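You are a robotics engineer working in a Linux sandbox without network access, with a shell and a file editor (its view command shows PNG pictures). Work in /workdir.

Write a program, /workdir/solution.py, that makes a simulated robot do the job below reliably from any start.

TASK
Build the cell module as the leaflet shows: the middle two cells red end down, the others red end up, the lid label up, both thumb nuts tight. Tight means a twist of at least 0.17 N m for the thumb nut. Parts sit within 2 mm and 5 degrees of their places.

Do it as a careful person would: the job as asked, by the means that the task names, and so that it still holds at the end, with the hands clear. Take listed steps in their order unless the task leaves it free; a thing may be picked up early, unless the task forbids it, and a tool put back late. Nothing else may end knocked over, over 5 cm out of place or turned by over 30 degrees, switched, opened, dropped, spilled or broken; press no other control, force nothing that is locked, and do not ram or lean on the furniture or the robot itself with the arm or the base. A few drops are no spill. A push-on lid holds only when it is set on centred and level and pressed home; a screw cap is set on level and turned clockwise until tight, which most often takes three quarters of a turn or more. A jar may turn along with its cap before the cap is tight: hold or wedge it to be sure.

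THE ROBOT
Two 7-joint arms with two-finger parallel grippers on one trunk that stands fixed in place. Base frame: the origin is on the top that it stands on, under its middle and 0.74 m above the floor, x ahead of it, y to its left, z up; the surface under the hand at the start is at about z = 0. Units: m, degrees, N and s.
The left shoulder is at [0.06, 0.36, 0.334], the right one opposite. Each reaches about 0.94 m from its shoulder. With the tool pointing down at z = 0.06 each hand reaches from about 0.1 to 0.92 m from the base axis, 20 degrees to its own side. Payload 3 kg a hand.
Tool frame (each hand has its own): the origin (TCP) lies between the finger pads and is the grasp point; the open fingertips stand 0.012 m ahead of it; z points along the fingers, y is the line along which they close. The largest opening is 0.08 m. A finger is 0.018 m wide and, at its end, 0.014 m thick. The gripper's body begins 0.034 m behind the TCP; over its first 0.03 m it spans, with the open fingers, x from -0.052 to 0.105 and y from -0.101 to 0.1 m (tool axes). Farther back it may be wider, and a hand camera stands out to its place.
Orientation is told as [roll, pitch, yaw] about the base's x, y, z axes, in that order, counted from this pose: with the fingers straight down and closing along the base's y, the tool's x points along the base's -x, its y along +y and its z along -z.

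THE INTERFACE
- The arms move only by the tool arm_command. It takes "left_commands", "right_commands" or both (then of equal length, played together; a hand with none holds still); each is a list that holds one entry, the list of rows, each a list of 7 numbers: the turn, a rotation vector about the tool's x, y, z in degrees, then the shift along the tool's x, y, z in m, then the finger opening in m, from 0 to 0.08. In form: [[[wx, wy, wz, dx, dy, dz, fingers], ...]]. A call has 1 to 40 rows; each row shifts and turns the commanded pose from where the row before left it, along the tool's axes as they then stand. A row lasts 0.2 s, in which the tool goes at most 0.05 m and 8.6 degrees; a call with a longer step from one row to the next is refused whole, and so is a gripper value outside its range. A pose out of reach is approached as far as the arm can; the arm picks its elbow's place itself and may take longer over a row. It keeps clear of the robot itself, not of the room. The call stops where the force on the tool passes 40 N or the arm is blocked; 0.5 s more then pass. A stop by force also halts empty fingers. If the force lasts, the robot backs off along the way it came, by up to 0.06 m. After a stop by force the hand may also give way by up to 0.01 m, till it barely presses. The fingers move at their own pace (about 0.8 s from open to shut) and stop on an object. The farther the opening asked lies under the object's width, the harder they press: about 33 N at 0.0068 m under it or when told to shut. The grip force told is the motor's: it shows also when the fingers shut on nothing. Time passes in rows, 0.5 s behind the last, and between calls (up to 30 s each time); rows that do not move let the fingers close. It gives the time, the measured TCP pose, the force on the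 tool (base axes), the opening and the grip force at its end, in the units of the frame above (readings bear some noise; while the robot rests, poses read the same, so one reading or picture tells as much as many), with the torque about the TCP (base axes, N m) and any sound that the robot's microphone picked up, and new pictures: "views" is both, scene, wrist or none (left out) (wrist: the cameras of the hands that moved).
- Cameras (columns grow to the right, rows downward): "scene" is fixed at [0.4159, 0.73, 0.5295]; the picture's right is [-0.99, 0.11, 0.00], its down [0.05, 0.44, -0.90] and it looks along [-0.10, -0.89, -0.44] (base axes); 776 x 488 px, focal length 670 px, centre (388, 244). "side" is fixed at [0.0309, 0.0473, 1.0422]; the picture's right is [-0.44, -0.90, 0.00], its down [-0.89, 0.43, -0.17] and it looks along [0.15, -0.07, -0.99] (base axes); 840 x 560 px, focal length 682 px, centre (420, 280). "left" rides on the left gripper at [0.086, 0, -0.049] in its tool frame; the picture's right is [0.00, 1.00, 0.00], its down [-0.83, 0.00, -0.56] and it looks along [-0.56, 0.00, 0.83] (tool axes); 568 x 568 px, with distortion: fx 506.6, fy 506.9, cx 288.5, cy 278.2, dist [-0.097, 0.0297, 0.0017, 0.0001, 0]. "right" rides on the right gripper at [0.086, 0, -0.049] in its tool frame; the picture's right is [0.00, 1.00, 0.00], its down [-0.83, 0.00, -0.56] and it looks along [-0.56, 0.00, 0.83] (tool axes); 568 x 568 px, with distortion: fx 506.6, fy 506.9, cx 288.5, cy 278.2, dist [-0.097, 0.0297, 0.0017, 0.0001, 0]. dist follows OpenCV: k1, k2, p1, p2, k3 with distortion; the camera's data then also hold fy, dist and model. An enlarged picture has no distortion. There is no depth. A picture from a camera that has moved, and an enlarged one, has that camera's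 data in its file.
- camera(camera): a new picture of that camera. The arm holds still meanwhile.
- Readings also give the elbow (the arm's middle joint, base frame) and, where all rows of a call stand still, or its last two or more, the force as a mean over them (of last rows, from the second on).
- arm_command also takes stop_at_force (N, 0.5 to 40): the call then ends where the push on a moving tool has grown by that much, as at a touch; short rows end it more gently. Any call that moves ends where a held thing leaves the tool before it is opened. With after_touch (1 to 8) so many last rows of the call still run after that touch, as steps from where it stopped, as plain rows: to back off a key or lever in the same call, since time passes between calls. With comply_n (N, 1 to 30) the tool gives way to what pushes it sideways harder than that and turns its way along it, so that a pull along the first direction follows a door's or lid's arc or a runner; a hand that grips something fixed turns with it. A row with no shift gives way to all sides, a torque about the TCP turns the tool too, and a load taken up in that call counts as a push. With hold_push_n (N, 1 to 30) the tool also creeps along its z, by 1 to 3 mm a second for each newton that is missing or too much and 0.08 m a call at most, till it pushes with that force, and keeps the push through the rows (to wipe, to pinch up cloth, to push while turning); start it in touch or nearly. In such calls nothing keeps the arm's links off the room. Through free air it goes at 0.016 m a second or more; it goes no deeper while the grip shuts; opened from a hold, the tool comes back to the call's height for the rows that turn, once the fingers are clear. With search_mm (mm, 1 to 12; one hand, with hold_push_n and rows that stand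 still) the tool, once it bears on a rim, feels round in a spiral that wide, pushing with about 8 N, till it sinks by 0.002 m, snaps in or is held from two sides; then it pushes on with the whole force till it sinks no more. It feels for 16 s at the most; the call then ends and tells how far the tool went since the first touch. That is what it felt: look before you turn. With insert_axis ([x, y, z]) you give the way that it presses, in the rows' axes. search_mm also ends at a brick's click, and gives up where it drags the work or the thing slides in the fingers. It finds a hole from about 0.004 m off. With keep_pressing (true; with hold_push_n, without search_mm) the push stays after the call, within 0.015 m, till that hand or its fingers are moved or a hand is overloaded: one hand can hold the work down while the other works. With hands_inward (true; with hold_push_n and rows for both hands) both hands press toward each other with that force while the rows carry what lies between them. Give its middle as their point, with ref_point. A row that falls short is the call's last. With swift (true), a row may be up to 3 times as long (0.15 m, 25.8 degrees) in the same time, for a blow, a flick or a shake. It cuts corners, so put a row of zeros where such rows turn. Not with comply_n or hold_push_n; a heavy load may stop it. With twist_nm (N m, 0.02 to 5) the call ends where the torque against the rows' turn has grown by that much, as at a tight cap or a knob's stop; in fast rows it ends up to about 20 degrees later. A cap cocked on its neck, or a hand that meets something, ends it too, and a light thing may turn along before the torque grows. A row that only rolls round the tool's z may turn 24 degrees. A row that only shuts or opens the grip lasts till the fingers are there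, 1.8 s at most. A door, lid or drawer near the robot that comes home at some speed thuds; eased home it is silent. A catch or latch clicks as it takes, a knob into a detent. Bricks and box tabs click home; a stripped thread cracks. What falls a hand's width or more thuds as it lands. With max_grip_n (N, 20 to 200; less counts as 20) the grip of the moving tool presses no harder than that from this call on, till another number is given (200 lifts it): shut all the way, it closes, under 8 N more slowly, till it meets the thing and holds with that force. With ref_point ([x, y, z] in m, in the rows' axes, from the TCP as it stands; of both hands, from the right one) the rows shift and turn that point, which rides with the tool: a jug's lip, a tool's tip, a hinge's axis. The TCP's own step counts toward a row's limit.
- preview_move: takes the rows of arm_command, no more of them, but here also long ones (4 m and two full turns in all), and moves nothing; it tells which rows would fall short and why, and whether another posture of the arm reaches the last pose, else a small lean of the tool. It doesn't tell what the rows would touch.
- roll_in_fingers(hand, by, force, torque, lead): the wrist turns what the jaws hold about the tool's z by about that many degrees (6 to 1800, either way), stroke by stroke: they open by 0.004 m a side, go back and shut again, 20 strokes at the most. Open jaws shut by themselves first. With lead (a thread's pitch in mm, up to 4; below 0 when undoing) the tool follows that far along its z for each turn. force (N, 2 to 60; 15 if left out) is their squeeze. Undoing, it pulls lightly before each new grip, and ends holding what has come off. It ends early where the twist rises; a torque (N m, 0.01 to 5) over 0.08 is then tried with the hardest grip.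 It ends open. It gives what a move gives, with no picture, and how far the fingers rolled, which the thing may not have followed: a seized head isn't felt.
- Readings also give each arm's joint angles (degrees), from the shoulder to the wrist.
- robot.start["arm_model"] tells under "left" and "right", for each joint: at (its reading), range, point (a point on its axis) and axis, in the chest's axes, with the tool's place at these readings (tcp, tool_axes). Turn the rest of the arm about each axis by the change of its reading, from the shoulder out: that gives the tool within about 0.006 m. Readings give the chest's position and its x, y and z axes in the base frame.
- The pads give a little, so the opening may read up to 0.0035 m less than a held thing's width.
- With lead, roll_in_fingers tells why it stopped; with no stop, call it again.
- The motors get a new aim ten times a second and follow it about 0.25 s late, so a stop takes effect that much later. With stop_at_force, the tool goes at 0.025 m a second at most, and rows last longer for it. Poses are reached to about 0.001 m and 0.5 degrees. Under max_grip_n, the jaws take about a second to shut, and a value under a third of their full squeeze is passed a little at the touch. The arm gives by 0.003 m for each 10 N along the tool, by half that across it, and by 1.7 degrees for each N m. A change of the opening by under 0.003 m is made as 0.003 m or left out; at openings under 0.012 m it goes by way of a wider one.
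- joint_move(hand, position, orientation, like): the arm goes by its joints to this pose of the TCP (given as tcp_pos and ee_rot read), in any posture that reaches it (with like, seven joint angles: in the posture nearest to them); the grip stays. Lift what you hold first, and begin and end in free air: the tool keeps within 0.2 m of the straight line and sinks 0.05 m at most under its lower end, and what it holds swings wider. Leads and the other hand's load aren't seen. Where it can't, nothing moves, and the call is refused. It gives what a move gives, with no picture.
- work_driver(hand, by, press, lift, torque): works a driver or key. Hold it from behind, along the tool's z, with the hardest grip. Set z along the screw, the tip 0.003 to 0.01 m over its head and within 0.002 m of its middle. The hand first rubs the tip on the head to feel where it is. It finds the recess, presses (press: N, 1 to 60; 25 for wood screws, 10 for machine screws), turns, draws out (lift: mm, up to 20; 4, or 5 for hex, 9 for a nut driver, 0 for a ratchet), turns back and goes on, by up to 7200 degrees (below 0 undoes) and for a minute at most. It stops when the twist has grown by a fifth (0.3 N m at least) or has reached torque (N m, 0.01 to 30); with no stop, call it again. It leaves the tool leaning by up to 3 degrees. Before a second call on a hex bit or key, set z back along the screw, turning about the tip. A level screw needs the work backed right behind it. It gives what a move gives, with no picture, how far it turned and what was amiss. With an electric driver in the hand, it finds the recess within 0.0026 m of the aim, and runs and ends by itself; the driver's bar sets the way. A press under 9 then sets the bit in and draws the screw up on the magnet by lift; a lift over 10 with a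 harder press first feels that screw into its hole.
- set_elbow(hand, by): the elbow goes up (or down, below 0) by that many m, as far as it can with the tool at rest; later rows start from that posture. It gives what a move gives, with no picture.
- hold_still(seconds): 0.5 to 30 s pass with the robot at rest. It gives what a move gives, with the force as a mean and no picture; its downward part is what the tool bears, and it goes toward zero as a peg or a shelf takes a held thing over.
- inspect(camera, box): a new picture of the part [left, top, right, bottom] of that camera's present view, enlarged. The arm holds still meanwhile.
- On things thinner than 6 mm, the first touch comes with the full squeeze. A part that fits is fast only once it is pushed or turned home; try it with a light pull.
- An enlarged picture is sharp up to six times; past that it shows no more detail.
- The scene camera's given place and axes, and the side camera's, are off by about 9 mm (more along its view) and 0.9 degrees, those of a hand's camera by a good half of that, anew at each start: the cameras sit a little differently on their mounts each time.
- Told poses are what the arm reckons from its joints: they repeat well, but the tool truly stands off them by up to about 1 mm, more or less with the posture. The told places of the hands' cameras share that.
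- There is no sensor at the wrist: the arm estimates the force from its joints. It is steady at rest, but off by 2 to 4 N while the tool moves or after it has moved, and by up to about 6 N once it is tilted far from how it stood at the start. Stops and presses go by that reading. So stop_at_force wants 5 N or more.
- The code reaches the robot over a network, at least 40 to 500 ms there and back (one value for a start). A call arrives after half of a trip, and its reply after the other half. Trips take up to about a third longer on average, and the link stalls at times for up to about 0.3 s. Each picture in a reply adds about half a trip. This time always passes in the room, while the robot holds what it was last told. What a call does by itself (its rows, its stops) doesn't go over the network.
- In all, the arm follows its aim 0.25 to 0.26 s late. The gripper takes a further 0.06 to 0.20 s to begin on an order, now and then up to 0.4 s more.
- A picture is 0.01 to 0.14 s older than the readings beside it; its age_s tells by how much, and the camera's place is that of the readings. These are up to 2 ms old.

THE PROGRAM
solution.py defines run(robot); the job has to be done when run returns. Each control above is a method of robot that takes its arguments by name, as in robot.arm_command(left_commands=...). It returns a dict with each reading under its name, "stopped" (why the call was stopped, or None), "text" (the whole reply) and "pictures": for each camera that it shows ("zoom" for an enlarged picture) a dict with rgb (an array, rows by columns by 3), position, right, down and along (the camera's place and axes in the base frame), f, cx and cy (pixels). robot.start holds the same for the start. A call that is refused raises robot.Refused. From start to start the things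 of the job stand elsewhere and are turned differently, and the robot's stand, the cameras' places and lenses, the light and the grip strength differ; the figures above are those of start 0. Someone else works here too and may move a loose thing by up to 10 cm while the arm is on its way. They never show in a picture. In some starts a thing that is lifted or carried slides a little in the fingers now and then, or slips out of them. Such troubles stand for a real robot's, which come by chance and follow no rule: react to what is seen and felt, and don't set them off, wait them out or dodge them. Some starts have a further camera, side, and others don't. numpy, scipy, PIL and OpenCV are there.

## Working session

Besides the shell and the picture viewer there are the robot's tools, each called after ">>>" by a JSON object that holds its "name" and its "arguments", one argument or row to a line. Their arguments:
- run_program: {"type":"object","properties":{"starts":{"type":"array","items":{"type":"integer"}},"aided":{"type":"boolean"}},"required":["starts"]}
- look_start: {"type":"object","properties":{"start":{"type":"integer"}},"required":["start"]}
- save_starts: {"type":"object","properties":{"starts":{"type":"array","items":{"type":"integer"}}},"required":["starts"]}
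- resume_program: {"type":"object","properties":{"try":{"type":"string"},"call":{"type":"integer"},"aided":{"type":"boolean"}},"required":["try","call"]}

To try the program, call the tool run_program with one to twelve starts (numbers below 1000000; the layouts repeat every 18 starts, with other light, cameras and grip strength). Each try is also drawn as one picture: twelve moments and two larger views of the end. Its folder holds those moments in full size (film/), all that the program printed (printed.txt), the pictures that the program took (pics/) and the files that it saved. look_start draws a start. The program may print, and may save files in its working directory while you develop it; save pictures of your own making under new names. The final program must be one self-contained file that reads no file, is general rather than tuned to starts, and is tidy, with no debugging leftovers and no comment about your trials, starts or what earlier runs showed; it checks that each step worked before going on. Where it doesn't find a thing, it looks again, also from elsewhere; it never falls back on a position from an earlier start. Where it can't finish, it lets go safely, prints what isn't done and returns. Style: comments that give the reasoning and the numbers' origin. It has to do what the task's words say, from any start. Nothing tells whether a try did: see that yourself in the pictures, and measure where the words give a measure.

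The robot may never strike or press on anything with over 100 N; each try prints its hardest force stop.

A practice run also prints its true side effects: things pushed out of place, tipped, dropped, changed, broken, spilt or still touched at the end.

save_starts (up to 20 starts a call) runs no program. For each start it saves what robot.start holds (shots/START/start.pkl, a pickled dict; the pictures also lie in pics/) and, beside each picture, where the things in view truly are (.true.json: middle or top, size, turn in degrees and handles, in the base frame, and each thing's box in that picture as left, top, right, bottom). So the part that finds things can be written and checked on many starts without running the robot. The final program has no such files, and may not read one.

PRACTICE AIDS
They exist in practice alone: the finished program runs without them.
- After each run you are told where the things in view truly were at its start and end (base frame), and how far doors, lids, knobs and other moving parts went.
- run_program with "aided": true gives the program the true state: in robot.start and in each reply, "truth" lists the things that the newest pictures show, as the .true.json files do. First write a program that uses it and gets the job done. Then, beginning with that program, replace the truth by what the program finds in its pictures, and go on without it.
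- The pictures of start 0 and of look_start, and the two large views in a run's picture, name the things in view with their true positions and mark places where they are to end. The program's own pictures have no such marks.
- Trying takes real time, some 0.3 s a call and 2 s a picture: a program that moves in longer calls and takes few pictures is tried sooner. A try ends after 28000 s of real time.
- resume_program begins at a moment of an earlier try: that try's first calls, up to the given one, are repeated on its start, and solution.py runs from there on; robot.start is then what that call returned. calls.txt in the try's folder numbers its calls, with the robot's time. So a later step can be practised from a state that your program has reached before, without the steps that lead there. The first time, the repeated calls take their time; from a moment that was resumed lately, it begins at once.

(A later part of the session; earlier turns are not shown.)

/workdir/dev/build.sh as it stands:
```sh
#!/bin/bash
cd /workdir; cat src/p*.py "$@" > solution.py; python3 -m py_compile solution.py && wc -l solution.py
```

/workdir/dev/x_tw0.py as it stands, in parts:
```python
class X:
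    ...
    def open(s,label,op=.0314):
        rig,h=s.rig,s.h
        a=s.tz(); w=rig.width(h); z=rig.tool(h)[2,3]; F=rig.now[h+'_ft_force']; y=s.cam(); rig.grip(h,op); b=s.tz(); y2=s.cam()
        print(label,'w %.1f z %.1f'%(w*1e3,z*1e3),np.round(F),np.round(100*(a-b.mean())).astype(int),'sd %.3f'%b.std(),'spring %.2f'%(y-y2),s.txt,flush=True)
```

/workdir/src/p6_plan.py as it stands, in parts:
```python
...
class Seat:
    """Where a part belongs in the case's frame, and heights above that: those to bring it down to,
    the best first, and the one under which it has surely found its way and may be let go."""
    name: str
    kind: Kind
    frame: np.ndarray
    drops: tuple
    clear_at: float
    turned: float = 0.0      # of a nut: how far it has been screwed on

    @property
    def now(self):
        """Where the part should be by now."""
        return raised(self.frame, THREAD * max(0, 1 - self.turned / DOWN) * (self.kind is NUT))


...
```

```bash
cd /workdir && cat src/p7_job.py
```

```text
# ---------------------------------------------------------------- the job

class GiveUp(Exception):
    """The job can't be finished."""


# A load can only move in the pads' plane: it slides down, and it swings if it is held off its middle.
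HELD = np.array([0.0003, 0.0002, 0.003, 0.2 * DEG, 3 * DEG, 0.2 * DEG])
SEATED = np.array([0.002, 0.002, 0.004, 1 * DEG, 1 * DEG, 2 * DEG])
GIVE = 0.0004      # m for each N along the tool: 0.3 mm by the arm and a little by the pads
PRESS = 0.33      # the push on a nut as a share of the grip: at 0.4 the pads would slide down it
TOUCH = 9      # N: a guarded move ends here, clear of the 2 to 4 N by which the force reading wanders


class Job:
    def __init__(self, robot):
        self.rig = Rig(robot)
        self.lenses = {hand: Lens(robot.start["pictures"][hand]) for hand in HANDS}
        self.scene = Scene(self.rig.arms, UnseenRoom(self.rig))
        self.choose = Chooser(self.rig, self.scene)
        self.seats, self.filled, self.done = leaflet_seats(), [], []
        self.hands = []                      # those whose camera is calibrated
        self.busy, self.load = "right", None
        self.way_in = dict.fromkeys(HANDS, [])      # each arm's last path
        self.origin = np.eye(4)              # where the load was taken from
        self.released = False                # whether a part has left the fingers over the case, and isn't checked yet
        self.good_place = np.eye(4)          # where the case stood when the room round it was last checked
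        self.strength = 0.0                  # the force of the last grip on a nut
        self.last_seen = {}                  # for each kind, where to begin a search for it

    # ---- moving

    def travel(self, hand, q):
        """Takes an arm to a posture. If the robot refuses, it tries other ways, then backs out first."""
        rig = self.rig
        at_tool = finger_spheres(rig.width(hand))
        if self.load and hand == self.busy:
            at_tool = np.vstack([at_tool, load_spheres(self.load)])
        for attempt in range(5):
            if rig.is_at(hand, q):
                return
            planner = self.choose.planner(hand, rig.joints(OTHER[hand]))
            if attempt == 2:
                back = [rig.joints(hand), *self.way_in[hand][-2::-1]]
                if all(planner.gap(np.linspace(a, b, 20), at_tool, [table(0.1)]).min() > -0.01
                       for a, b in zip(back, back[1:])):
                    with contextlib.suppress(NoWay):
                        rig.swing(hand, back)
            if path := planner.route(rig.joints(hand), q, at_tool, attempt in (0, 2)):
                with contextlib.suppress(NoWay):
                    rig.swing(hand, path)
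                    self.way_in[hand] = path
                    return
        raise NoWay("no free way was found")

    def go(self, stand):
        """Takes up a stand's first pose. One that turns out to be out of bounds isn't chosen again."""
        hand, other = stand.hand, OTHER[stand.hand]
        try:
            # An arm moves only while the other one is parked.
            if not self.rig.is_near(other, stand.park):
                if not self.rig.is_near(hand, PARKS):
                    with contextlib.suppress(NoWay):
                        self.travel(hand, PARKS[0])
                self.travel(other, stand.park)
            self.travel(hand, stand.q)
        except Setback:
            self.choose.barred.append(stand)
            raise

    def move(self, hand, *goals, **options):
        fault = self.rig.glide(hand, *goals, **options)
        if fault:
            raise Setback(f"a move was stopped: {fault}")

    def rise(self, hand):
        """Lifts a hand, and what it holds, straight up out of the clutter."""
        load = self.load if self.load and hand == self.busy else NO_LOAD
        top = descent(self.rig.aim[hand], load)[0]
        if top[2, 3] - self.rig.aim[hand][2, 3] > 0.021:
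            self.move(hand, top, speed=0.1)

    # ---- looking

    def snap(self, hand):
        picture = self.rig.picture(hand)
        return View(picture, self.rig.tool(hand), self.rig.width(hand), self.lenses[hand])

    def look(self, hand):
        view, held = self.snap(hand), None
        if self.load and hand == self.busy:
            self.check_hold()
            held = self.see_load(view)
        self.scene.update(view, held)
        return view, held

    def check_hold(self):
        if abs(self.rig.width(self.busy) - self.load.kind.width) > 0.004:
            raise Setback(f"the {self.load.kind.name} is not in the fingers")

    def see_load(self, view):
        """Measures how the load sits in the fingers. One picture can't tell a shift along the line of
        sight, so a change is put down to what its weight can do: a slide down and a swing."""
        load, others = self.load, self.scene.all("case")
        down = unit(np.cross(view.tool[:3, 1], np.cross(-UP, view.tool[:3, 1])))
        pads = pose(view.tool[:3, 3], np.stack([np.cross(view.tool[:3, 1], down), view.tool[:3, 1], down], 1))

        def fit(slide, swing, spread):
            guess = pads @ pose(UP * slide, turn(1, swing)) @ inv(pads) @ view.tool @ load.frame
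            held, support = refine([view], Thing(load.kind.held, guess), others, spread, (8, 5, 3, 2), pads)
            return held.frame, support * view.match(load.at(held.frame), others).score ** 2

        if load.kind is NUT and load.frame[2, 2] < -0.9 and view.shows_hub():
            over = pose(UP * 0.013, FLIP)
            load.frame, self.origin = load.frame @ over, self.origin @ over
        # The edges are only good to some 0.5 mm, so a change has to fit clearly better to be believed.
        frame, worth = fit(0, 0, HELD * (0.1, 1, 0.01, 1, 0.003, 1))
        changes = [([0], HELD * (0.3, 1, 1, 1, 0.003, 1)), (np.arange(-24, 25, 6) * DEG, HELD)]
        if load.kind is NUT:
            del changes[1]      # its weight has no lever to swing it by
        elif load.kind is CELL and abs(load.frame[0, 2]) > np.sin(35 * DEG):
            changes = [([0], HELD * (1, 1, 1, 1, 0.003, 1))]      # seen end on, a cell shows no swing
        for swings, spread in changes:
            if worth < 0.6:
                tries = itertools.product(np.arange(0, 13, 3) * MM, swings)
                other, better = max((fit(*change, spread) for change in tries), key=lambda found: found[1])
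                if better > 1.15 * worth + 0.03:
                    frame, worth = other, better
                    load.frame = inv(view.tool) @ frame
        load.trust = worth
        return load.at(view.tool @ load.frame)

    def observe(self, point, distance, yaws=SPINS[::2], leans=(0, 20 * DEG)):
        """Looks at a point, if some hand can. A load in the fingers leaves only the picture's top free."""
        hands, upward = ([self.busy], 20 * DEG) if self.load else (self.hands, 0)
        with contextlib.suppress(NoWay):
            if stand := self.choose.viewpoint(hands, point, distance * (1.3 if upward else 1), yaws, leans, upward):
                self.go(stand)
                return self.look(stand.hand)[0]
        return None

    def find(self, name, fits=lambda thing: True):
        """The known things of a kind. If there are none, it looks round, from where one was last."""
        def known():
            return [thing for thing in self.scene.all(name) if fits(thing)]

        def looks():
            centre, points = self.last_seen.get(name, self.last_seen["case"]), self.scene.room.points
            points = points[np.linalg.norm(points - self.last_seen["case"], axis=1) < 0.6]
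            for distance in (0.36, 0.3, 0.25):
                visited = [centre]
                yield from ((centre, distance), (centre, 0.6 * distance))
                for point in points[np.argsort(np.linalg.norm(points - centre, axis=1))]:
                    if cdist([point], visited).min() > 0.6 * distance:
                        visited.append(point)
                        yield point, distance

        for spot, distance in looks():
            if known():
                break
            # Each look comes from another side, since things hide one another.
            sides = DICE.choice(SPINS) + SPINS[::2]
            if not self.observe(spot, distance, sides[:6]):
                self.observe(spot, distance, sides[6:])
        if not known():
            raise GiveUp(f"no {name} was found")
        self.last_seen[name] = known()[0].place * (1, 1, 0)
        return known()

    def case(self):
        return self.find("case")[0]

    def see_case(self, view, held):
        """The case as this very view has it, even if only an end of it shows beside the load."""
        known = self.scene.all("case")
        if not known:
            raise Setback("the case is not where it was")
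        case = known[0]
        others = self.scene.beside(case, held)
        if view.match(case, others).seen > 0.05:
            found = fitted(view, self.scene.settled(case), others, RESTING, (10, 6, 4, 3, 2))
            if found.support < 0.25 or found.score < 0.5:
                self.scene.things.remove(case)
                raise Setback("the case is not where it was")
            case.frame = found.thing.frame
        return case

    def review_case(self):
        """Measures the case anew, from a side where the hand hides none of it."""
        case = self.case()
        case.error = 0.01
        if view := self.observe(case.place + UP * 0.04, 0.25, DICE.permutation(SPINS)[:12]):
            self.see_case(view, self.load and self.load.at(view.tool @ self.load.frame))

    # ---- getting to know the table

    def survey(self):
        """Each hand looks all round from high up; then the cameras are calibrated and the map is drawn."""
        rig, scene, views = self.rig, self.scene, []
        for hand in HANDS:
            self.move(hand, pose((-0.05, 0, max(0, 0.4 - rig.aim[hand][2, 3]))) @ rig.aim[hand])
        for hand, aside in (("right", 0.03), ("left", -0.16)):
            spot = tool_pose(rig.arms[hand].foot + (0.31, aside, 0.42), 0)
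            stand = self.choose.stand(hand, [spot[None]], 0.08, [])
            if not stand:
                raise GiveUp("there is no room to look round")
            own, arm = [], rig.arms[hand]
            # Five pictures, each of some 70 degrees of the table, cover the circle.
            for last in (arm.low[6] + arm.high[6]) / 2 + np.arange(140, -141, -70) * DEG:
                self.go(replace(stand, q=np.r_[stand.q[:6], last]))
                own.append(self.snap(hand))
            self.lenses[hand].balance(own)
            views += own
        scene.room, scene.things = Room(views), []
        for view in views:
            scene.update(view, colours=(GREY, ORANGE))
        self.hands, self.last_seen["case"] = list(HANDS), np.array([0.25, 0, 0])
        self.case()
        self.hands = []
        for hand in HANDS[::-1]:
            views += self.calibrate(hand, [view for view in views if view.lens is self.lenses[hand]])
        if not self.hands:
            raise Setback("no camera could be calibrated")
        for view in views:
            view.aim()
        scene.room, scene.things = Room(views[:10]), []
        for view in views:
            if any(view.lens is self.lenses[hand] for hand in self.hands):
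                scene.update(view)
        scene.room = Room(views[:10], scene.things)
        return True

    def calibrate(self, hand, round_views):
        """Fits a camera's mount to views of one large part from several sides, and gives those views.

        The fit is best where the part stood, so that is put on the tool's axis, where the work will be.
        The far views from the look round give the lever that fixes the camera's heading.
        """
        scene, lens = self.scene, self.lenses[hand]
        for target in scene.all("case")[:1] + scene.all("plate")[:1] + scene.all("lid")[:1]:
            middle, stands = apply(target.frame, target.kind.corners).mean(0), []
            for side, distance in zip(SPINS[::6], (0.22, 0.28, 0.22, 0.28)):
                on_axis = np.arccos(MOUNT[2, 2]) - np.arcsin(MOUNT[0, 3] / distance)
                yaws = side + SPINS[:3] - SPINS[1]
                stands.append(self.choose.viewpoint([hand], middle, distance, yaws, (0,), on_axis)
                              or self.choose.viewpoint([hand], middle, distance, yaws)
                              or self.choose.viewpoint([hand], middle, 0.34, side + SPINS[:5] - SPINS[2]))
            stands, near = sorted(filter(None, stands), key=lambda stand: stand.q[6]), []
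            for stand in stands if len(stands) > 2 else []:
                with contextlib.suppress(NoWay):
                    self.go(stand)
                    near.append(self.snap(hand))
            views, sightings = [], []
            for view in near + [view for view in round_views if view.shows(view.project(middle), 60)]:
                # An uncalibrated camera misjudges the height too.
                seen = scene.home_in(view, target, [scene.robot], 0.03).thing
                seen, support = refine([view], seen, [scene.robot], SEATED * 4, (12, 8, 5, 3, 2))
                if support > 0.35:
                    views.append(view)
                    sightings.append(seen)
            if len(set(near) & set(views)) > 2 and refine(views, target, [scene.robot], RESTING * (3, 3, 1, 1, 1, 1),
                                                          (2, 3, 2, 2), sightings=sightings)[1] > 0.5:
                self.hands.append(hand)
                return near
            lens.fix = np.zeros(6)
            for view in round_views:
                view.aim()
        return []

    # ---- picking and placing

    def reach_for(self, thing, stand):
        """Brings the fingers down at a thing, as a last look from above has it."""
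        rig, hand = self.rig, stand.hand
        planned, self.busy = thing.frame, hand
        self.last_seen[thing.kind.name] = thing.place * (1, 1, 0)
        rig.grip(hand, stand.opening)
        self.go(stand)
        self.look(hand)
        if thing not in self.scene.things or np.linalg.norm(thing.place - planned[:3, 3]) > 0.012:
            raise Setback(f"the {thing.kind.name} is not where it was")
        tools = descent(thing.frame @ inv(planned) @ stand.work, thing.at(inv(stand.work) @ planned))
        self.check_room(stand, tools, finger_spheres(stand.opening), self.scene.beside(thing)[1:])
        self.move(hand, tools[0])
        # Short rows at the end make a touch of the table a gentle one.
        if rig.glide(hand, *(raised(tools[-1], mm * MM) for mm in (3, 2, 1, 0)), stop_at_force=TOUCH):
            if rig.tool(hand)[2, 3] > tools[-1][2, 3] + 0.003:
                self.choose.barred.append(stand)
                raise Setback(f"the fingers met something on the way to the {thing.kind.name}")
            self.move(hand, raised(rig.aim[hand], 0.001))
< truncated lines 293-417 >
...][1] if abs(self.origin[2, 2]) > 0.9 else self.origin[2, 3]
        spots = self.choose.free_spots(load.at(raised(self.origin, height - self.origin[2, 3])), things)
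        for frame in itertools.islice(spots, 24):
            stand = stand or self.choose.placing(self.busy, load, frame, things)
        if not stand:
            raise GiveUp(f"there is no place to put the {load.kind.name} down")
        self.set_down(stand)

    def set_down(self, stand):
        hand, kind, frame = stand.hand, self.load.kind, stand.work @ self.load.frame
        self.go(stand)
        self.look(hand)
        tools = descent(frame @ inv(self.load.frame), self.load)
        self.check_room(stand, tools, np.vstack([finger_spheres(open_for(kind, True)), load_spheres(self.load)]),
                        [thing for thing in self.scene.things if thing.kind is not BLOCK])
        self.move(hand, tools[0])
        if not self.lower(hand, tools[-1], 0.006):
            self.choose.barred.append(stand)
            raise Setback(f"the {kind.name} met something above the table")
        self.leave()

    def lower(self, hand, tool, within):
        """Feels its way down to 1 mm past a pose, for a light touch. Tells whether the load got near enough."""
        height = (tool @ self.load.frame)[2, 3] + within
        self.rig.glide(hand, raised(tool, -0.001), stop_at_force=TOUCH)
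        self.check_hold()
        if 0 < (self.rig.tool(hand) @ self.load.frame)[2, 3] - height < 0.004:
            self.see_load(self.snap(hand))      # a load that has slid in the fingers touches early
        return (self.rig.tool(hand) @ self.load.frame)[2, 3] < height

    def deliver(self, seat):
        """Brings the load to its seat, or else to the table for a better hold. Tells whether it is seated."""
        rig, hand, case = self.rig, self.busy, self.case()
        stand = self.choose.seating(hand, self.load, seat, case, self.scene.things)
        if not stand:
            stand = self.resting(hand, self.load, seat)
            self.set_down(stand) if stand else self.put_back()
            return False
        goal = inv(case.frame) @ stand.work @ self.load.frame
        self.go(stand)
        # After two misses it looks from elsewhere. Then it tries 1.2 mm to each side, since the bevels
        # catch a part from about 1.5 mm off.
        for misses, aside in enumerate([(0, 0), (0, 0), (0, 0), (1, 0), (-1, 0), (0, 1), (0, -1)]):
            self.rise(hand)
            if misses == 2:
                self.review_case()
                self.go(stand)
            frame = self.see_case(*self.look(hand)).frame
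            tool = frame @ pose(np.r_[aside, 0] * 0.0012) @ goal @ inv(self.load.frame)
            if not alike(tool, stand.work, 0.012, (4 if seat.kind is NUT else 8) * DEG):
                raise Setback(f"the case or the {seat.kind.name} has shifted")
            self.move(hand, descent(tool, self.load)[0])
            sweep = self.longest_stroke(stand, tool) if seat.kind is NUT else 0.0
            if self.lower(hand, tool, seat.clear_at - goal[2, 3] + seat.frame[2, 3]):
                break
        else:
            self.choose.barred.append(stand)
            raise Setback(f"{seat.name} does not go in")
        # From here on the part belongs to the case: whatever happens, the fingers open before they rise.
        self.load, self.released, seat.turned = None, True, sweep
        self.scene.build_up([*self.filled, seat], self.filled)
        if sweep:
            rig.roll(hand, sweep, PITCH * sweep / (2 * np.pi))
        self.let_go(seat.kind)
        return True

    def sits(self, seat):
        """Whether a look from the side shows a part at its seat, rather than above it or nowhere.

        At its true height a part scores 0.3 to 0.8, 3 mm off it half of that, and if it is missing 0.1.
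        """
        beneath = case_with(other for other in self.filled if other is not seat)
        for distance in (0.17, 0.2, 0.25):
            middle = apply(self.case().frame @ seat.now, seat.kind.corners[-1:] * UP)[0]
            if view := self.observe(middle, distance, DICE.permutation(SPINS)[:12], np.array([-15, 0, 20]) * DEG):
                case, worths = self.see_case(view, None), []
                others = [Thing(beneath, case.frame), *self.scene.beside(case)]
                for lift in np.array([0, 3, 6, 10, 15, 22]) * MM:
                    part = Thing(seat.kind, raised(case.frame @ seat.now, lift))
                    found = fitted(view, part, others, SEATED / 4, (3, 2))
                    worths.append(found.support * found.score)
                self.note = worths
                if worths[0] > max(0.18, 0.8 * max(worths)):
                    return True
        return False

    # ---- screwing

    def longest_stroke(self, stand, tool):
        """How far the arm's own control lets the tool turn from a pose, up to a stand's sweep."""
        for sweep in SWEEPS[SWEEPS <= stand.sweep]:
            if self.rig.reaches(stand.hand, [tool, *turning(sweep + 8 * DEG)(tool)]):
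                return sweep
        self.choose.barred.append(stand)
        raise Cramped("the arm has no room to turn the nut")

    def wind(self, hand, seat, start, angle, press=0.0, force=FULL_GRIP):
        """One stroke, and the way back with open fingers. Tells whether the pads slipped round the nut.

        press is the push on the nut, as a share of the grip force. The arm's give turns it into a way.
        Under that push, pads that slip round also slide down, by 2 mm or more; else by about 0.5 mm.
        """
        rig = self.rig
        self.move(hand, start)
        rig.grip(hand, 0, force)
        if abs(rig.width(hand) - 0.005) < 0.002:      # the fingers have closed on the bare post
            self.vacate(seat)
        if abs(rig.width(hand) - NUT.width) > 0.002:
            raise Setback(f"{seat.name} is not between the fingers")
        self.strength = rig.now[hand + "_grip_force"]
        if press:
            self.move(hand, raised(start, -press * self.strength * GIVE))
        height, seat.turned = rig.tool(hand)[2, 3], seat.turned + angle
        rig.roll(hand, angle, PITCH * angle / (2 * np.pi))
        slide = height - rig.tool(hand)[2, 3]
        rig.grip(hand, open_for(NUT, True))
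        self.move(hand, start @ pose(axes=turn(2, angle)))
        rig.roll(hand, -angle)
        self.slide = slide
        return slide > 0.0014

    def follow_spin(self, hand, seat):
        """Finds the case again after a stroke, and gives how far it has turned along with the nut."""
        view, case = self.snap(hand), self.case()
        before, others = self.scene.settled(case).frame, self.scene.beside(case)
        post = pose((case.frame @ seat.frame)[:3, 3])
        self.scene.build_up(self.filled)
        guesses = (case.at(post @ pose(axes=turn(2, -a)) @ inv(post) @ before) for a in np.arange(0, 49, 4) * DEG)
        case.frame = max((refine([view], guess, others, RESTING, (12, 8, 4, 2)) for guess in guesses),
                         key=lambda fit: fit[1])[0].frame
        return apart(before, case.frame)[1]

    def tighten(self, seat):
        """Runs a started nut down in long strokes, then twists it in short ones as hard as can be.

        By the wrist's twist reading, the pads slip round the nut at about 0.009 N m for each N of grip, so
        at 0.18 N m or more. The case spins on the table at about that twist too, unless it is pushed down.
        """
        if not (stand := self.choose.winding(self.hands, self.case(), seat)):
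            self.unbar(f"no hand has room to turn {seat.name}")
            return False
        hand = self.busy = stand.hand

        def start():
            tool = over_nut(self.case(), seat, heading(stand.work) + np.pi)
            if not alike(tool, stand.work, 0.012, 8 * DEG):
                raise Setback("the case has shifted")
            return tool

        self.rig.grip(hand, open_for(NUT, True))
        self.go(stand)
        self.see_case(*self.look(hand))
        self.move(hand, descent(start())[0])
        sweep = self.longest_stroke(stand, start())
        if self.rig.glide(hand, start(), stop_at_force=TOUCH):
            self.rise(hand)
            self.review_case()
            raise Setback(f"the fingers met something on the way to {seat.name}")
        while (angle := min(sweep, DOWN - 30 * DEG - seat.turned)) > 10 * DEG:
            self.wind(hand, seat, start(), angle)
        # With the lightest grip the pads slip before the case spins. A nut may have taken the thread late.
        slips = 0
        while slips < 2:
            if seat.turned > 2 * DOWN:
                self.take_off(hand, seat)
                raise Setback(f"{seat.name} does not take the thread")
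            slips = slips + 1 if self.wind(hand, seat, start(), SWEEPS[-1], PRESS, LIGHT_GRIP) else 0
        # At the full grip, a further stroke gains about as much as 0.5 to 1 N more of grip would. So a weak
        # grip gets more strokes, till they are worth some 30 N; but the case isn't let spin far.
        self.follow_spin(hand, seat)
        spin = 0.0
        while seat.hard_strokes < max(2, 34 - self.strength) and spin < 25 * DEG:
            self.wind(hand, seat, start(), 40 * DEG, PRESS)
            seat.hard_strokes += 1
            spin += self.follow_spin(hand, seat)
        self.rise(hand)
        return True

    def vacate(self, seat):
        seat.turned, seat.hard_strokes = 0.0, 0
        self.filled.remove(seat)
        self.scene.build_up(self.filled)

    def take_off(self, hand, seat):
        """Lifts a loose nut off its post."""
        self.vacate(seat)
        self.load = Thing(NUT, inv(self.rig.aim[hand]) @ self.case().frame @ seat.now)
        self.rig.grip(hand, 0)

    # ---- the whole

    def insist(self, step, what):
        """Repeats a step till it tells that it is done, and picks itself up after each setback."""
        troubled = False
        for _ in range(20):
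            try:
                if troubled:
                    self.recover()
                troubled = False
                if step():
                    return
            except Setback as setback:
                print(f"{what}: {setback}; trying again")
                troubled = True
                if isinstance(setback, Cramped):
                    self.choose.caution, self.good_place = self.choose.caution + 0.007, np.eye(4)
        raise GiveUp(f"{what} failed again and again")

    def recover(self):
        """Gets the working hand aloft, with its load if it still has that."""
        rig, hand, load = self.rig, self.busy, self.load
        rig.rest()
        lost = load and abs(rig.width(hand) - load.kind.width) > 0.004
        if lost:
            spot, seat = rig.tool(hand)[:3, 3] * (1, 1, 0), self.seats[len(self.done)]
            # What slips out over the case may fall right into its seat, and in the lift back into its place.
            if load.kind is seat.kind and np.linalg.norm(spot - self.last_seen["case"]) < 0.08:
                self.scene.build_up(self.filled, [*self.filled, seat])
                self.released = True
            lift = (rig.tool(hand) @ load.frame - self.origin)[:3, 3]
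            if lift[2] > 0.015 and np.linalg.norm(lift[:2]) < 0.04:
                self.scene.things.append(Thing(load.kind, self.origin, 0.008))
            self.last_seen[load.kind.name], self.load = spot, None
        if not self.load and rig.opening[hand] == 0:
            rig.grip(hand, rig.width(hand) + 0.007)
        self.rise(hand)
        if lost:
            self.look(hand)

    def unbar(self, reason):
        """With no way left, those that failed once get another chance."""
        if not self.choose.barred and not self.choose.caution:
            raise GiveUp(reason)
        self.choose.barred, self.choose.caution = [], 0.0

    def shift_case(self, serves):
        """Drags the case to a place that serves. Tells whether it did."""
        case = self.case()
        if plan := self.choose.dragging(self.hands, case, serves):
            self.drag(case, *plan)
            self.review_case()      # held by a post, it may have swung round
        return bool(plan)

    def suits(self, case, parts=()):
        """Whether the hands can do the rest of the work on the case, and can take some parts beside it."""
        return (all(self.choose.can_hold(self.hands, part) for part in parts)
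                and self.choose.workable(self.hands, case, self.seats[len(self.done):]))

    def make_room(self):
        """Moves the case if it stands too close to something. Where it can't, a leaning hand may manage."""
        case = self.case()
        if not alike(case.frame, self.good_place, 0.01, 5 * DEG):
            if not self.suits(case):
                slabs = [thing for thing in self.scene.things
                         if thing.kind in SLABS and self.choose.can_hold(self.hands, thing)]
                if self.shift_case(lambda moved: self.suits(moved, slabs)) or self.shift_case(self.suits):
                    return
            self.good_place = case.frame

    def fill(self, seat):
        if not self.released:
            if not self.load:
                self.make_room()
                self.fetch(seat)
            if not self.load or not self.deliver(seat):
                return False
        if self.sits(seat):
            self.filled.append(seat)
        self.released = False
        self.scene.build_up(self.filled)
        if seat not in self.filled:
            raise Setback("the part is not in its seat")
        return True

    def finish(self, seat):
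        """Fills a seat, unless that is done, and tightens a nut."""
        if seat not in self.filled and not self.fill(seat):
            return False
        if seat.kind is NUT:
            self.make_room()
            if not self.tighten(seat):
                return False
            self.scene.build_up(self.filled)
            if not self.sits(seat):
                raise Setback("the nut is not down on the lid")
        self.done.append(seat)
        return True

    def build(self):
        self.insist(self.survey, "looking round")
        for seat in self.seats:
            self.insist(lambda: self.finish(seat), seat.name)

    def withdraw(self):
        """Puts down whatever is still held and folds both arms away."""
        self.recover()
        if self.load:
            self.put_back()
        for hand in sorted(HANDS, key=lambda hand: self.rig.is_near(hand, PARKS)):
            self.travel(hand, PARKS[0])
        return True


def run(robot):
    job = Job(robot)
    for stage in (job.build, lambda: job.insist(job.withdraw, "clearing the hands")):
        try:
            stage()
        except GiveUp as reason:
            print(f"Giving up: {reason}.")
    left = [seat.name for seat in job.seats if seat not in job.done]
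    print(f"Not done: {', '.join(left)}." if left else "The module is built and both nuts are tight.")
```

```bash
cd /workdir && cp -r src bak/src_044_debug && python3 - <<'E'
p='src/p6_plan.py'
s=open(p).read()
s=s.replace("""    turned: float = 0.0      # of a nut: how far it has been screwed on
""","""    turned: float = 0.0      # of a nut: how far it has been screwed on
    hard_strokes: int = 0    # of a nut: the strokes at the full grip since it came down
""")
open(p,'w').write(s)
E
cp src/p6_plan.py bak/src_044_debug/ && sed -i '/self.taken = best.worth/d; /self.note = worths/d; /self.slide = slide/d' src/p7_job.py && dev/build.sh && diff bak/solution_034_final.py solution.py; awk 'length>120' solution.py; python3 -m pyflakes solution.py 2>&1 | head
```

```text
2320 solution.py
1252a1253
>     hard_strokes: int = 0    # of a nut: the strokes at the full grip since it came down
1606a1608
> PRESS = 0.33      # the push on a nut as a share of the grip: at 0.4 the pads would slide down it
2142,2143c2144,2145
<         The pads slip round the nut at 0.009 N m for each N of grip, so at 0.18 N m or more. The case
<         spins on the table at about that twist too, but holds 0.009 N m more for each N of push on it.
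---
>         By the wrist's twist reading, the pads slip round the nut at about 0.009 N m for each N of grip, so
>         at 0.18 N m or more. The case spins on the table at about that twist too, unless it is pushed down.
2173,2175c2175,2177
<             slips = slips + 1 if self.wind(hand, seat, start(), SWEEPS[-1], 0.33, LIGHT_GRIP) else 0
<         # From 28 N of grip on, one slip means 0.22 N m. With less, each further stroke still gains a little;
<         # and since the push uses up some of the pads' hold, it is eased till the case spins.
---
>             slips = slips + 1 if self.wind(hand, seat, start(), SWEEPS[-1], PRESS, LIGHT_GRIP) else 0
>         # At the full grip, a further stroke gains about as much as 0.5 to 1 N more of grip would. So a weak
>         # grip gets more strokes, till they are worth some 30 N; but the case isn't let spin far.
2178,2179c2180,2182
<         for press in (0.33, 0.25, 0.17) + (0.1,) * 7:
<             slipped = self.wind(hand, seat, start(), 40 * DEG, press)
---
>         while seat.hard_strokes < max(2, 34 - self.strength) and spin < 25 * DEG:
>             self.wind(hand, seat, start(), 40 * DEG, PRESS)
>             seat.hard_strokes += 1
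2181,2182d2183
<             if spin > 8 * DEG or slipped and self.strength > 28:
<                 break
2187c2188
<         seat.turned = 0.0
---
>         seat.turned, seat.hard_strokes = 0.0, 0
python3.13: No module named pyflakes
```

>>> {"name": "run_program", "arguments": {
  "starts": [112,113,114,115,116,117,118,119,120,121,122,123]
}}

```text
start 112: the program ran to its end; ended at 991 s after 564 calls; force stops 0; side effects: none; picture: runs/044_start112/film.png
truly, at the start (base frame, m): cell case middle [0.15, -0.065, 0.051], turned -179.0 degrees; battery cell middle [0.196, 0.193, 0.035], turned 144.0 degrees; battery cell middle [0.262, 0.158, 0.041], turned -96.0 degrees; battery cell middle [0.317, 0.203, 0.041], turned -96.0 degrees; battery cell middle [0.257, 0.109, 0.041], turned -96.0 degrees; battery cell middle [0.312, 0.153, 0.041], turned -96.0 degrees; battery cell middle [0.252, 0.015, 0.035], turned 29.0 degrees; contact plate middle [0.206, -0.192, 0.004], turned 171.0 degrees; module lid middle [0.347, -0.134, 0.006], turned -72.0 degrees; thumb nut middle [0.302, -0.03, 0.007], turned 75.0 degrees; thumb nut middle [0.391, -0.03, 0.007], turned 70.0 degrees; leaflet middle [0.528, 0.005, 0.133], turned -88.0 degrees; cell block middle [0.287, 0.156, 0.012], turned -96.0 degrees
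truly, at the end (base frame, m): cell case middle [0.207, -0.055, 0.051], turned 112.0 degrees; battery cell middle [0.228, -0.073, 0.039], turned 32.0 degrees; battery cell middle [0.209, -0.026, 0.039], turned -151.0 degrees; battery cell middle [0.195, -0.06, 0.039], turned 166.0 degrees; battery cell middle [0.219, -0.05, 0.039], turned -179.0 degrees; battery cell middle [0.205, -0.083, 0.039], turned 136.0 degrees; battery cell middle [0.186, -0.036, 0.039], turned 21.0 degrees; contact plate middle [0.207, -0.055, 0.078], turned 112.0 degrees; module lid middle [0.206, -0.055, 0.088], turned -68.0 degrees; thumb nut middle [0.226, -0.1, 0.1], turned 169.0 degrees; thumb nut middle [0.188, -0.009, 0.1], turned 6.0 degrees
the plate: the plate is not in the fingers; trying again
The module is built and both nuts are tight.

start 113: the program ran to its end; ended at 970 s after 616 calls; force stops 0; side effects: none; picture: runs/044_start113/film.png
truly, at the start (base frame, m): cell case middle [0.205, 0.005, 0.051], turned -18.0 degrees; battery cell middle [0.118, 0.143, 0.035], turned -116.0 degrees; battery cell middle [0.342, 0.165, 0.041], turned -99.0 degrees; battery cell middle [0.399, 0.207, 0.041], turned -99.0 degrees; battery cell middle [0.334, 0.116, 0.041], turned -99.0 degrees; battery cell middle [0.391, 0.157, 0.041], turned -99.0 degrees; battery cell middle [0.438, -0.095, 0.035], turned -160.0 degrees; contact plate middle [0.26, -0.174, 0.004], turned 135.0 degrees; module lid middle [0.38, -0.208, 0.006], turned -98.0 degrees; thumb nut middle [0.313, -0.062, 0.007], turned 95.0 degrees; thumb nut middle [0.403, 0.021, 0.007], turned 112.0 degrees; leaflet middle [0.59, 0.0, 0.133], turned -95.0 degrees; cell block middle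 [0.367, 0.161, 0.012], turned -99.0 degrees
truly, at the end (base frame, m): cell case middle [0.204, 0.003, 0.051], turned -22.0 degrees; battery cell middle [0.185, 0.024, 0.039], turned -168.0 degrees; battery cell middle [0.176, 0.001, 0.039], turned -136.0 degrees; battery cell middle [0.209, 0.014, 0.039], turned -91.0 degrees; battery cell middle [0.2, -0.008, 0.039], turned -101.0 degrees; battery cell middle [0.223, -0.018, 0.039], turned -151.0 degrees; battery cell middle [0.232, 0.006, 0.039], turned 178.0 degrees; contact plate middle [0.204, 0.002, 0.078], turned 158.0 degrees; module lid middle [0.204, 0.003, 0.088], turned -22.0 degrees; thumb nut middle [0.159, 0.021, 0.1], turned -115.0 degrees; thumb nut middle [0.25, -0.015, 0.1], turned -112.0 degrees
The module is built and both nuts are tight.

start 114: the program ran to its end; ended at 1201 s after 632 calls; force stops 0; side effects: none; picture: runs/044_start114/film.png
truly, at the start (base frame, m): cell case middle [0.245, 0.082, 0.051], turned -86.0 degrees; battery cell middle [0.033, 0.161, 0.035], turned 161.0 degrees; battery cell middle [0.228, 0.259, 0.041], turned -92.0 degrees; battery cell middle [0.28, 0.307, 0.041], turned -92.0 degrees; battery cell middle [0.227, 0.209, 0.041], turned -92.0 degrees; battery cell middle [0.278, 0.257, 0.041], turned -92.0 degrees; battery cell middle [0.329, 0.057, 0.035], turned -39.0 degrees; contact plate middle [0.117, -0.201, 0.004], turned 147.0 degrees; module lid middle [0.297, -0.116, 0.006], turned -131.0 degrees; thumb nut middle [0.316, 0.131, 0.007], turned -9.0 degrees; thumb nut middle [0.387, -0.013, 0.007], turned 101.0 degrees; leaflet middle [0.519, -0.081, 0.133], turned -89.0 degrees
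truly, at the end (base frame, m): cell case middle [0.241, 0.086, 0.051], turned -100.0 degrees; battery cell middle [0.249, 0.059, 0.039], turned 106.0 degrees; battery cell middle [0.258, 0.108, 0.039], turned -147.0 degrees; battery cell middle [0.254, 0.083, 0.039], turned -149.0 degrees; battery cell middle [0.229, 0.088, 0.039], turned -103.0 degrees; battery cell middle [0.224, 0.063, 0.039], turned -147.0 degrees; battery cell middle [0.233, 0.113, 0.039], turned -138.0 degrees; contact plate middle [0.241, 0.086, 0.078], turned -100.0 degrees; module lid middle [0.241, 0.086, 0.088], turned -101.0 degrees; thumb nut middle [0.25, 0.134, 0.1], turned -165.0 degrees; thumb nut middle [0.232, 0.037, 0.1], turned -76.0 degrees
the lid: the fingers met something on the way to the lid; trying again
the lid: the lid is not where it was; trying again
The module is built and both nuts are tight.

start 115: the program ran to its end; ended at 1018 s after 662 calls; force stops 0; side effects: none; picture: runs/044_start115/film.png
truly, at the start (base frame, m): cell case middle [0.185, -0.081, 0.051], turned -38.0 degrees; battery cell middle [0.098, 0.019, 0.035], turned -82.0 degrees; battery cell middle [0.287, 0.032, 0.041], turned -89.0 degrees; battery cell middle [0.336, 0.083, 0.041], turned -89.0 degrees; battery cell middle [0.288, -0.018, 0.041], turned -89.0 degrees; battery cell middle [0.337, 0.033, 0.041], turned -89.0 degrees; battery cell middle [0.331, -0.087, 0.035], turned -69.0 degrees; contact plate middle [0.163, -0.219, 0.004], turned -23.0 degrees; module lid middle [0.227, -0.378, 0.006], turned 105.0 degrees; thumb nut middle [0.281, -0.092, 0.007], turned 82.0 degrees; thumb nut middle [0.343, -0.152, 0.007], turned 108.0 degrees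; leaflet middle [0.559, -0.225, 0.133], turned -83.0 degrees; cell block middle [0.312, 0.033, 0.012], turned -89.0 degrees
truly, at the end (base frame, m): cell case middle [0.209, -0.078, 0.051], turned -72.0 degrees; battery cell middle [0.205, -0.106, 0.039], turned -153.0 degrees; battery cell middle [0.213, -0.05, 0.039], turned -56.0 degrees; battery cell middle [0.197, -0.082, 0.039], turned -130.0 degrees; battery cell middle [0.22, -0.074, 0.039], turned -11.0 degrees; battery cell middle [0.189, -0.058, 0.039], turned -115.0 degrees; battery cell middle [0.229, -0.098, 0.039], turned -96.0 degrees; contact plate middle [0.208, -0.079, 0.078], turned -72.0 degrees; module lid middle [0.208, -0.079, 0.088], turned 108.0 degrees; thumb nut middle [0.224, -0.125, 0.1], turned 40.0 degrees; thumb nut middle [0.194, -0.031, 0.1], turned -36.0 degrees
The module is built and both nuts are tight.

start 116: the program ran to its end; ended at 891 s after 492 calls; force stops 0; side effects: none; picture: runs/044_start116/film.png
truly, at the start (base frame, m): cell case middle [0.269, -0.01, 0.051], turned 0.0 degrees; battery cell middle [0.185, 0.287, 0.035], turned -9.0 degrees; battery cell middle [0.285, 0.199, 0.041], turned -100.0 degrees; battery cell middle [0.343, 0.24, 0.041], turned -100.0 degrees; battery cell middle [0.277, 0.15, 0.041], turned -100.0 degrees; battery cell middle [0.335, 0.19, 0.041], turned -100.0 degrees; battery cell middle [0.468, 0.131, 0.035], turned 45.0 degrees; contact plate middle [0.127, -0.213, 0.004], turned -33.0 degrees; module lid middle [0.285, -0.169, 0.006], turned -157.0 degrees; thumb nut middle [0.304, 0.077, 0.007], turned 98.0 degrees; thumb nut middle [0.399, -0.023, 0.007], turned -148.0 degrees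; leaflet middle [0.61, 0.048, 0.133], turned -90.0 degrees; cell block middle [0.31, 0.195, 0.012], turned -100.0 degrees
truly, at the end (base frame, m): cell case middle [0.272, -0.006, 0.051], turned -10.0 degrees; battery cell middle [0.299, 0.002, 0.039], turned -33.0 degrees; battery cell middle [0.245, -0.014, 0.039], turned -140.0 degrees; battery cell middle [0.27, -0.018, 0.039], turned -125.0 degrees; battery cell middle [0.274, 0.007, 0.039], turned 115.0 degrees; battery cell middle [0.249, 0.011, 0.039], turned -125.0 degrees; battery cell middle [0.294, -0.022, 0.039], turned -10.0 degrees; contact plate middle [0.271, -0.006, 0.078], turned 170.0 degrees; module lid middle [0.271, -0.006, 0.088], turned 171.0 degrees; thumb nut middle [0.32, -0.014, 0.1], turned 134.0 degrees; thumb nut middle [0.223, 0.003, 0.1], turned -33.0 degrees
The module is built and both nuts are tight.

start 117: the program ran to its end; ended at 1024 s after 694 calls; force stops 0; side effects: none; picture: runs/044_start117/film.png
truly, at the start (base frame, m): cell case middle [0.128, 0.085, 0.051], turned -72.0 degrees; battery cell middle [0.193, 0.19, 0.035], turned 10.0 degrees; battery cell middle [0.299, 0.169, 0.041], turned -96.0 degrees; battery cell middle [0.354, 0.213, 0.041], turned -96.0 degrees; battery cell middle [0.294, 0.119, 0.041], turned -96.0 degrees; battery cell middle [0.349, 0.164, 0.041], turned -96.0 degrees; battery cell middle [0.279, -0.033, 0.035], turned -176.0 degrees; contact plate middle [0.266, -0.186, 0.004], turned 101.0 degrees; module lid middle [0.384, -0.2, 0.006], turned -140.0 degrees; thumb nut middle [0.283, 0.015, 0.007], turned -69.0 degrees; thumb nut middle [0.4, -0.059, 0.007], turned 92.0 degrees; leaflet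 middle [0.596, -0.021, 0.133], turned -99.0 degrees; cell block middle [0.324, 0.166, 0.012], turned -96.0 degrees
truly, at the end (base frame, m): cell case middle [0.125, 0.086, 0.051], turned -82.0 degrees; battery cell middle [0.109, 0.109, 0.039], turned -71.0 degrees; battery cell middle [0.116, 0.059, 0.039], turned 136.0 degrees; battery cell middle [0.113, 0.084, 0.039], turned -92.0 degrees; battery cell middle [0.137, 0.087, 0.039], turned -134.0 degrees; battery cell middle [0.134, 0.113, 0.039], turned -148.0 degrees; battery cell middle [0.141, 0.063, 0.039], turned -168.0 degrees; contact plate middle [0.125, 0.086, 0.078], turned -82.0 degrees; module lid middle [0.125, 0.086, 0.088], turned 98.0 degrees; thumb nut middle [0.119, 0.134, 0.1], turned -97.0 degrees; thumb nut middle [0.132, 0.037, 0.1], turned 123.0 degrees
The module is built and both nuts are tight.

start 118: the program ran to its end; ended at 945 s after 536 calls; force stops 0; side effects: none; picture: runs/044_start118/film.png
truly, at the start (base frame, m): cell case middle [0.191, 0.069, 0.051], turned -26.0 degrees; battery cell middle [0.189, 0.398, 0.035], turned 66.0 degrees; battery cell middle [0.146, 0.238, 0.041], turned -108.0 degrees; battery cell middle [0.209, 0.27, 0.041], turned -108.0 degrees; battery cell middle [0.131, 0.19, 0.041], turned -108.0 degrees; battery cell middle [0.194, 0.222, 0.041], turned -108.0 degrees; battery cell middle [0.32, 0.202, 0.035], turned -162.0 degrees; contact plate middle [0.17, -0.088, 0.004], turned -9.0 degrees; module lid middle [0.336, -0.168, 0.006], turned 65.0 degrees; thumb nut middle [0.357, 0.152, 0.007], turned 129.0 degrees; thumb nut middle [0.373, -0.021, 0.007], turned 29.0 degrees; leaflet middle [0.55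, 0.057, 0.133], turned -95.0 degrees
truly, at the end (base frame, m): cell case middle [0.194, 0.075, 0.051], turned -40.0 degrees; battery cell middle [0.221, 0.068, 0.039], turned -19.0 degrees; battery cell middle [0.205, 0.049, 0.039], turned -88.0 degrees; battery cell middle [0.202, 0.084, 0.039], turned 173.0 degrees; battery cell middle [0.186, 0.065, 0.039], turned -133.0 degrees; battery cell middle [0.167, 0.081, 0.039], turned -147.0 degrees; battery cell middle [0.183, 0.1, 0.039], turned 144.0 degrees; contact plate middle [0.194, 0.075, 0.078], turned -40.0 degrees; module lid middle [0.194, 0.075, 0.088], turned 140.0 degrees; thumb nut middle [0.232, 0.043, 0.1], turned 61.0 degrees; thumb nut middle [0.157, 0.106, 0.1], turned 146.0 degrees
cell 6: no free way was found; trying again
nut 1: a move was stopped: stopped (right hand): the held thing left the tool; the commanded pose is now the measured one; trying again
The module is built and both nuts are tight.

start 119: the program ran to its end; ended at 1096 s after 651 calls; force stops 0; side effects: none; picture: runs/044_start119/film.png
truly, at the start (base frame, m): cell case middle [0.174, -0.067, 0.051], turned 115.0 degrees; battery cell middle [0.253, 0.255, 0.035], turned 67.0 degrees; battery cell middle [0.332, 0.154, 0.041], turned -86.0 degrees; battery cell middle [0.378, 0.208, 0.041], turned -86.0 degrees; battery cell middle [0.335, 0.104, 0.041], turned -86.0 degrees; battery cell middle [0.382, 0.158, 0.041], turned -86.0 degrees; battery cell middle [0.438, 0.103, 0.035], turned -104.0 degrees; contact plate middle [0.151, -0.229, 0.004], turned -41.0 degrees; module lid middle [0.304, -0.202, 0.006], turned 73.0 degrees; thumb nut middle [0.317, -0.07, 0.007],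 turned 51.0 degrees; thumb nut middle [0.407, -0.169, 0.007], turned -100.0 degrees; leaflet middle [0.592, -0.008, 0.133], turned -97.0 degrees; cell block middle [0.357, 0.156, 0.012], turned -86.0 degrees
truly, at the end (base frame, m): cell case middle [0.164, -0.069, 0.051], turned 88.0 degrees; battery cell middle [0.15, -0.093, 0.039], turned -100.0 degrees; battery cell middle [0.175, -0.094, 0.039], turned -134.0 degrees; battery cell middle [0.176, -0.069, 0.039], turned -148.0 degrees; battery cell middle [0.151, -0.069, 0.039], turned -148.0 degrees; battery cell middle [0.152, -0.044, 0.039], turned 138.0 degrees; battery cell middle [0.177, -0.044, 0.039], turned 165.0 degrees; contact plate middle [0.163, -0.068, 0.078], turned -92.0 degrees; module lid middle [0.164, -0.068, 0.088], turned 88.0 degrees; thumb nut middle [0.162, -0.118, 0.1], turned 55.0 degrees; thumb nut middle [0.165, -0.02, 0.1], turned -143.0 degrees
cell 2: a move was stopped: stopped in row 4 (right hand): the held thing left the tool; the commanded pose is now the measured one; trying again
cell 3: a move was stopped: stopped in row 4 (right hand): the held thing left the tool; the commanded pose is now the measured one; trying again
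nut 1: a move was stopped: stopped in row 7 (left hand): the held thing left the tool; the commanded pose is now the measured one; trying again
The module is built and both nuts are tight.

start 120: the program ran to its end; ended at 1019 s after 554 calls; force stops 0; side effects: none; picture: runs/044_start120/film.png
truly, at the start (base frame, m): cell case middle [0.1, 0.119, 0.051], turned 11.0 degrees; battery cell middle [0.119, 0.26, 0.035], turned 8.0 degrees; battery cell middle [0.243, 0.172, 0.041], turned -88.0 degrees; battery cell middle [0.291, 0.224, 0.041], turned -88.0 degrees; battery cell middle [0.245, 0.122, 0.041], turned -88.0 degrees; battery cell middle [0.293, 0.174, 0.041], turned -88.0 degrees; battery cell middle [0.401, 0.112, 0.035], turned -79.0 degrees; contact plate middle [0.183, -0.183, 0.004], turned -93.0 degrees; module lid middle [0.326, -0.216, 0.006], turned -103.0 degrees; thumb nut middle [0.268, 0.066, 0.007], turned 179.0 degrees; thumb nut middle [0.394, 0.023, 0.007], turned -71.0 degrees; leaflet middle [0.546, -0.013, 0.133], turned -86.0 degrees; cell block middle [0.268, 0.173, 0.012], turned -88.0 degrees
truly, at the end (base frame, m): cell case middle [0.214, -0.041, 0.051], turned -13.0 degrees; battery cell middle [0.241, -0.034, 0.039], turned 9.0 degrees; battery cell middle [0.187, -0.047, 0.039], turned 79.0 degrees; battery cell middle [0.217, -0.029, 0.039], turned -146.0 degrees; battery cell middle [0.211, -0.054, 0.039], turned -99.0 degrees; battery cell middle [0.192, -0.023, 0.039], turned -65.0 degrees; battery cell middle [0.236, -0.059, 0.039], turned -122.0 degrees; contact plate middle [0.213, -0.041, 0.078], turned -14.0 degrees; module lid middle [0.213, -0.042, 0.088], turned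 167.0 degrees; thumb nut middle [0.262, -0.053, 0.1], turned -150.0 degrees; thumb nut middle [0.166, -0.03, 0.1], turned -138.0 degrees
cell 5: a move was stopped: stopped in row 4 (right hand): the held thing left the tool; the commanded pose is now the measured one; trying again
the plate: a move was stopped: stopped in row 4 (left hand): the held thing left the tool; the commanded pose is now the measured one; trying again
The module is built and both nuts are tight.

start 121: the program ran to its end; ended at 876 s after 487 calls; force stops 0; side effects: none; picture: runs/044_start121/film.png
truly, at the start (base frame, m): cell case middle [0.222, -0.132, 0.051], turned -78.0 degrees; battery cell middle [0.116, 0.168, 0.035], turned -179.0 degrees; battery cell middle [0.304, 0.19, 0.041], turned -89.0 degrees; battery cell middle [0.353, 0.241, 0.041], turned -89.0 degrees; battery cell middle [0.305, 0.14, 0.041], turned -89.0 degrees; battery cell middle [0.354, 0.191, 0.041], turned -89.0 degrees; battery cell middle [0.429, 0.07, 0.035], turned 151.0 degrees; contact plate middle [0.186, 0.042, 0.004], turned -48.0 degrees; module lid middle [0.32, -0.068, 0.006], turned -100.0 degrees; thumb nut middle [0.4, -0.011, 0.007], turned -85.0 degrees; thumb nut middle [0.41, -0.139, 0.007], turned 59.0 degrees; leaflet middle [0.571, -0.086, 0.133], turned -93.0 degrees; cell block middle [0.329, 0.191, 0.012], turned -89.0 degrees
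truly, at the end (base frame, m): cell case middle [0.223, -0.133, 0.051], turned -85.0 degrees; battery cell middle [0.213, -0.159, 0.039], turned -70.0 degrees; battery cell middle [0.234, -0.106, 0.039], turned -144.0 degrees; battery cell middle [0.211, -0.134, 0.039], turned -97.0 degrees; battery cell middle [0.236, -0.131, 0.039], turned -129.0 degrees; battery cell middle [0.209, -0.108, 0.039], turned 171.0 degrees; battery cell middle [0.238, -0.157, 0.039], turned 21.0 degrees; contact plate middle [0.223, -0.132, 0.078], turned -85.0 degrees; module lid middle [0.223, -0.132, 0.088], turned -85.0 degrees; thumb nut middle [0.219, -0.084, 0.1], turned -148.0 degrees; thumb nut middle [0.227, -0.181, 0.1], turned -37.0 degrees
The module is built and both nuts are tight.

start 122: the program ran to its end; ended at 875 s after 488 calls; force stops 0; side effects: none; picture: runs/044_start122/film.png
truly, at the start (base frame, m): cell case middle [0.221, -0.041, 0.051], turned -25.0 degrees; battery cell middle [0.118, 0.224, 0.035], turned 122.0 degrees; battery cell middle [0.307, 0.155, 0.041], turned -87.0 degrees; battery cell middle [0.355, 0.207, 0.041], turned -87.0 degrees; battery cell middle [0.309, 0.105, 0.041], turned -87.0 degrees; battery cell middle [0.357, 0.157, 0.041], turned -87.0 degrees; battery cell middle [0.415, 0.053, 0.035], turned -82.0 degrees; contact plate middle [0.196, -0.209, 0.004], turned 103.0 degrees; module lid middle [0.406, -0.232, 0.006], turned -54.0 degrees; thumb nut middle [0.396, -0.035, 0.007], turned 147.0 degrees; thumb nut middle [0.424, -0.104, 0.007], turned -7.0 degrees; leaflet middle [0.582, 0.107, 0.133], turned -87.0 degrees; cell block middle [0.332, 0.156, 0.012], turned -87.0 degrees
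truly, at the end (base frame, m): cell case middle [0.222, -0.041, 0.051], turned -29.0 degrees; battery cell middle [0.249, -0.043, 0.039], turned 168.0 degrees; battery cell middle [0.237, -0.064, 0.039], turned -147.0 degrees; battery cell middle [0.215, -0.052, 0.039], turned -117.0 degrees; battery cell middle [0.228, -0.03, 0.039], turned -85.0 degrees; battery cell middle [0.194, -0.04, 0.039], turned -161.0 degrees; battery cell middle [0.206, -0.018, 0.039], turned -109.0 degrees; contact plate middle [0.222, -0.041, 0.078], turned 151.0 degrees; module lid middle [0.221, -0.042, 0.088], turned -29.0 degrees; thumb nut middle [0.179, -0.017, 0.1], turned -61.0 degrees; thumb nut middle [0.264, -0.065, 0.1], turned -10.0 degrees
The module is built and both nuts are tight.

start 123: the program ran to its end; ended at 1373 s after 847 calls; force stops 0; side effects: none; picture: runs/044_start123/film.png
truly, at the start (base frame, m): cell case middle [0.12, 0.099, 0.051], turned 83.0 degrees; battery cell middle [0.26, 0.306, 0.01], turned -166.0 degrees; battery cell middle [0.262, 0.18, 0.041], turned -91.0 degrees; battery cell middle [0.313, 0.229, 0.041], turned -91.0 degrees; battery cell middle [0.261, 0.13, 0.041], turned -91.0 degrees; battery cell middle [0.312, 0.179, 0.041], turned -91.0 degrees; battery cell middle [0.402, 0.049, 0.035], turned 111.0 degrees; contact plate middle [0.262, -0.034, 0.004], turned -80.0 degrees; module lid middle [0.26, -0.19, 0.006], turned -121.0 degrees; thumb nut middle [0.319, 0.071, 0.007], turned 78.0 degrees; thumb nut middle [0.347, -0.103, 0.007], turned -49.0 degrees; leaflet middle [0.542, 0.061, 0.133], turned -89.0 degrees
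truly, at the end (base frame, m): cell case middle [0.137, 0.16, 0.051], turned 58.0 degrees; battery cell middle [0.135, 0.132, 0.039], turned -119.0 degrees; battery cell middle [0.161, 0.175, 0.039], turned -123.0 degrees; battery cell middle [0.148, 0.154, 0.039], turned -168.0 degrees; battery cell middle [0.126, 0.167, 0.039], turned -107.0 degrees; battery cell middle [0.14, 0.188, 0.039], turned -33.0 degrees; battery cell middle [0.113, 0.146, 0.039], turned 138.0 degrees; contact plate middle [0.137, 0.16, 0.078], turned -122.0 degrees; module lid middle [0.136, 0.16, 0.088], turned 58.0 degrees; thumb nut middle [0.111, 0.119, 0.1], turned 133.0 degrees; thumb nut middle [0.163, 0.202, 0.1], turned 30.0 degrees
the plate: a move was stopped: stopped in row 7 (right hand): the held thing left the tool; the commanded pose is now the measured one; trying again
the plate: the plate is not where it was; trying again
nut 1: a move was stopped: stopped (right hand): the held thing left the tool; the commanded pose is now the measured one; trying again
nut 2: the case has shifted; trying again
The module is built and both nuts are tight.
```

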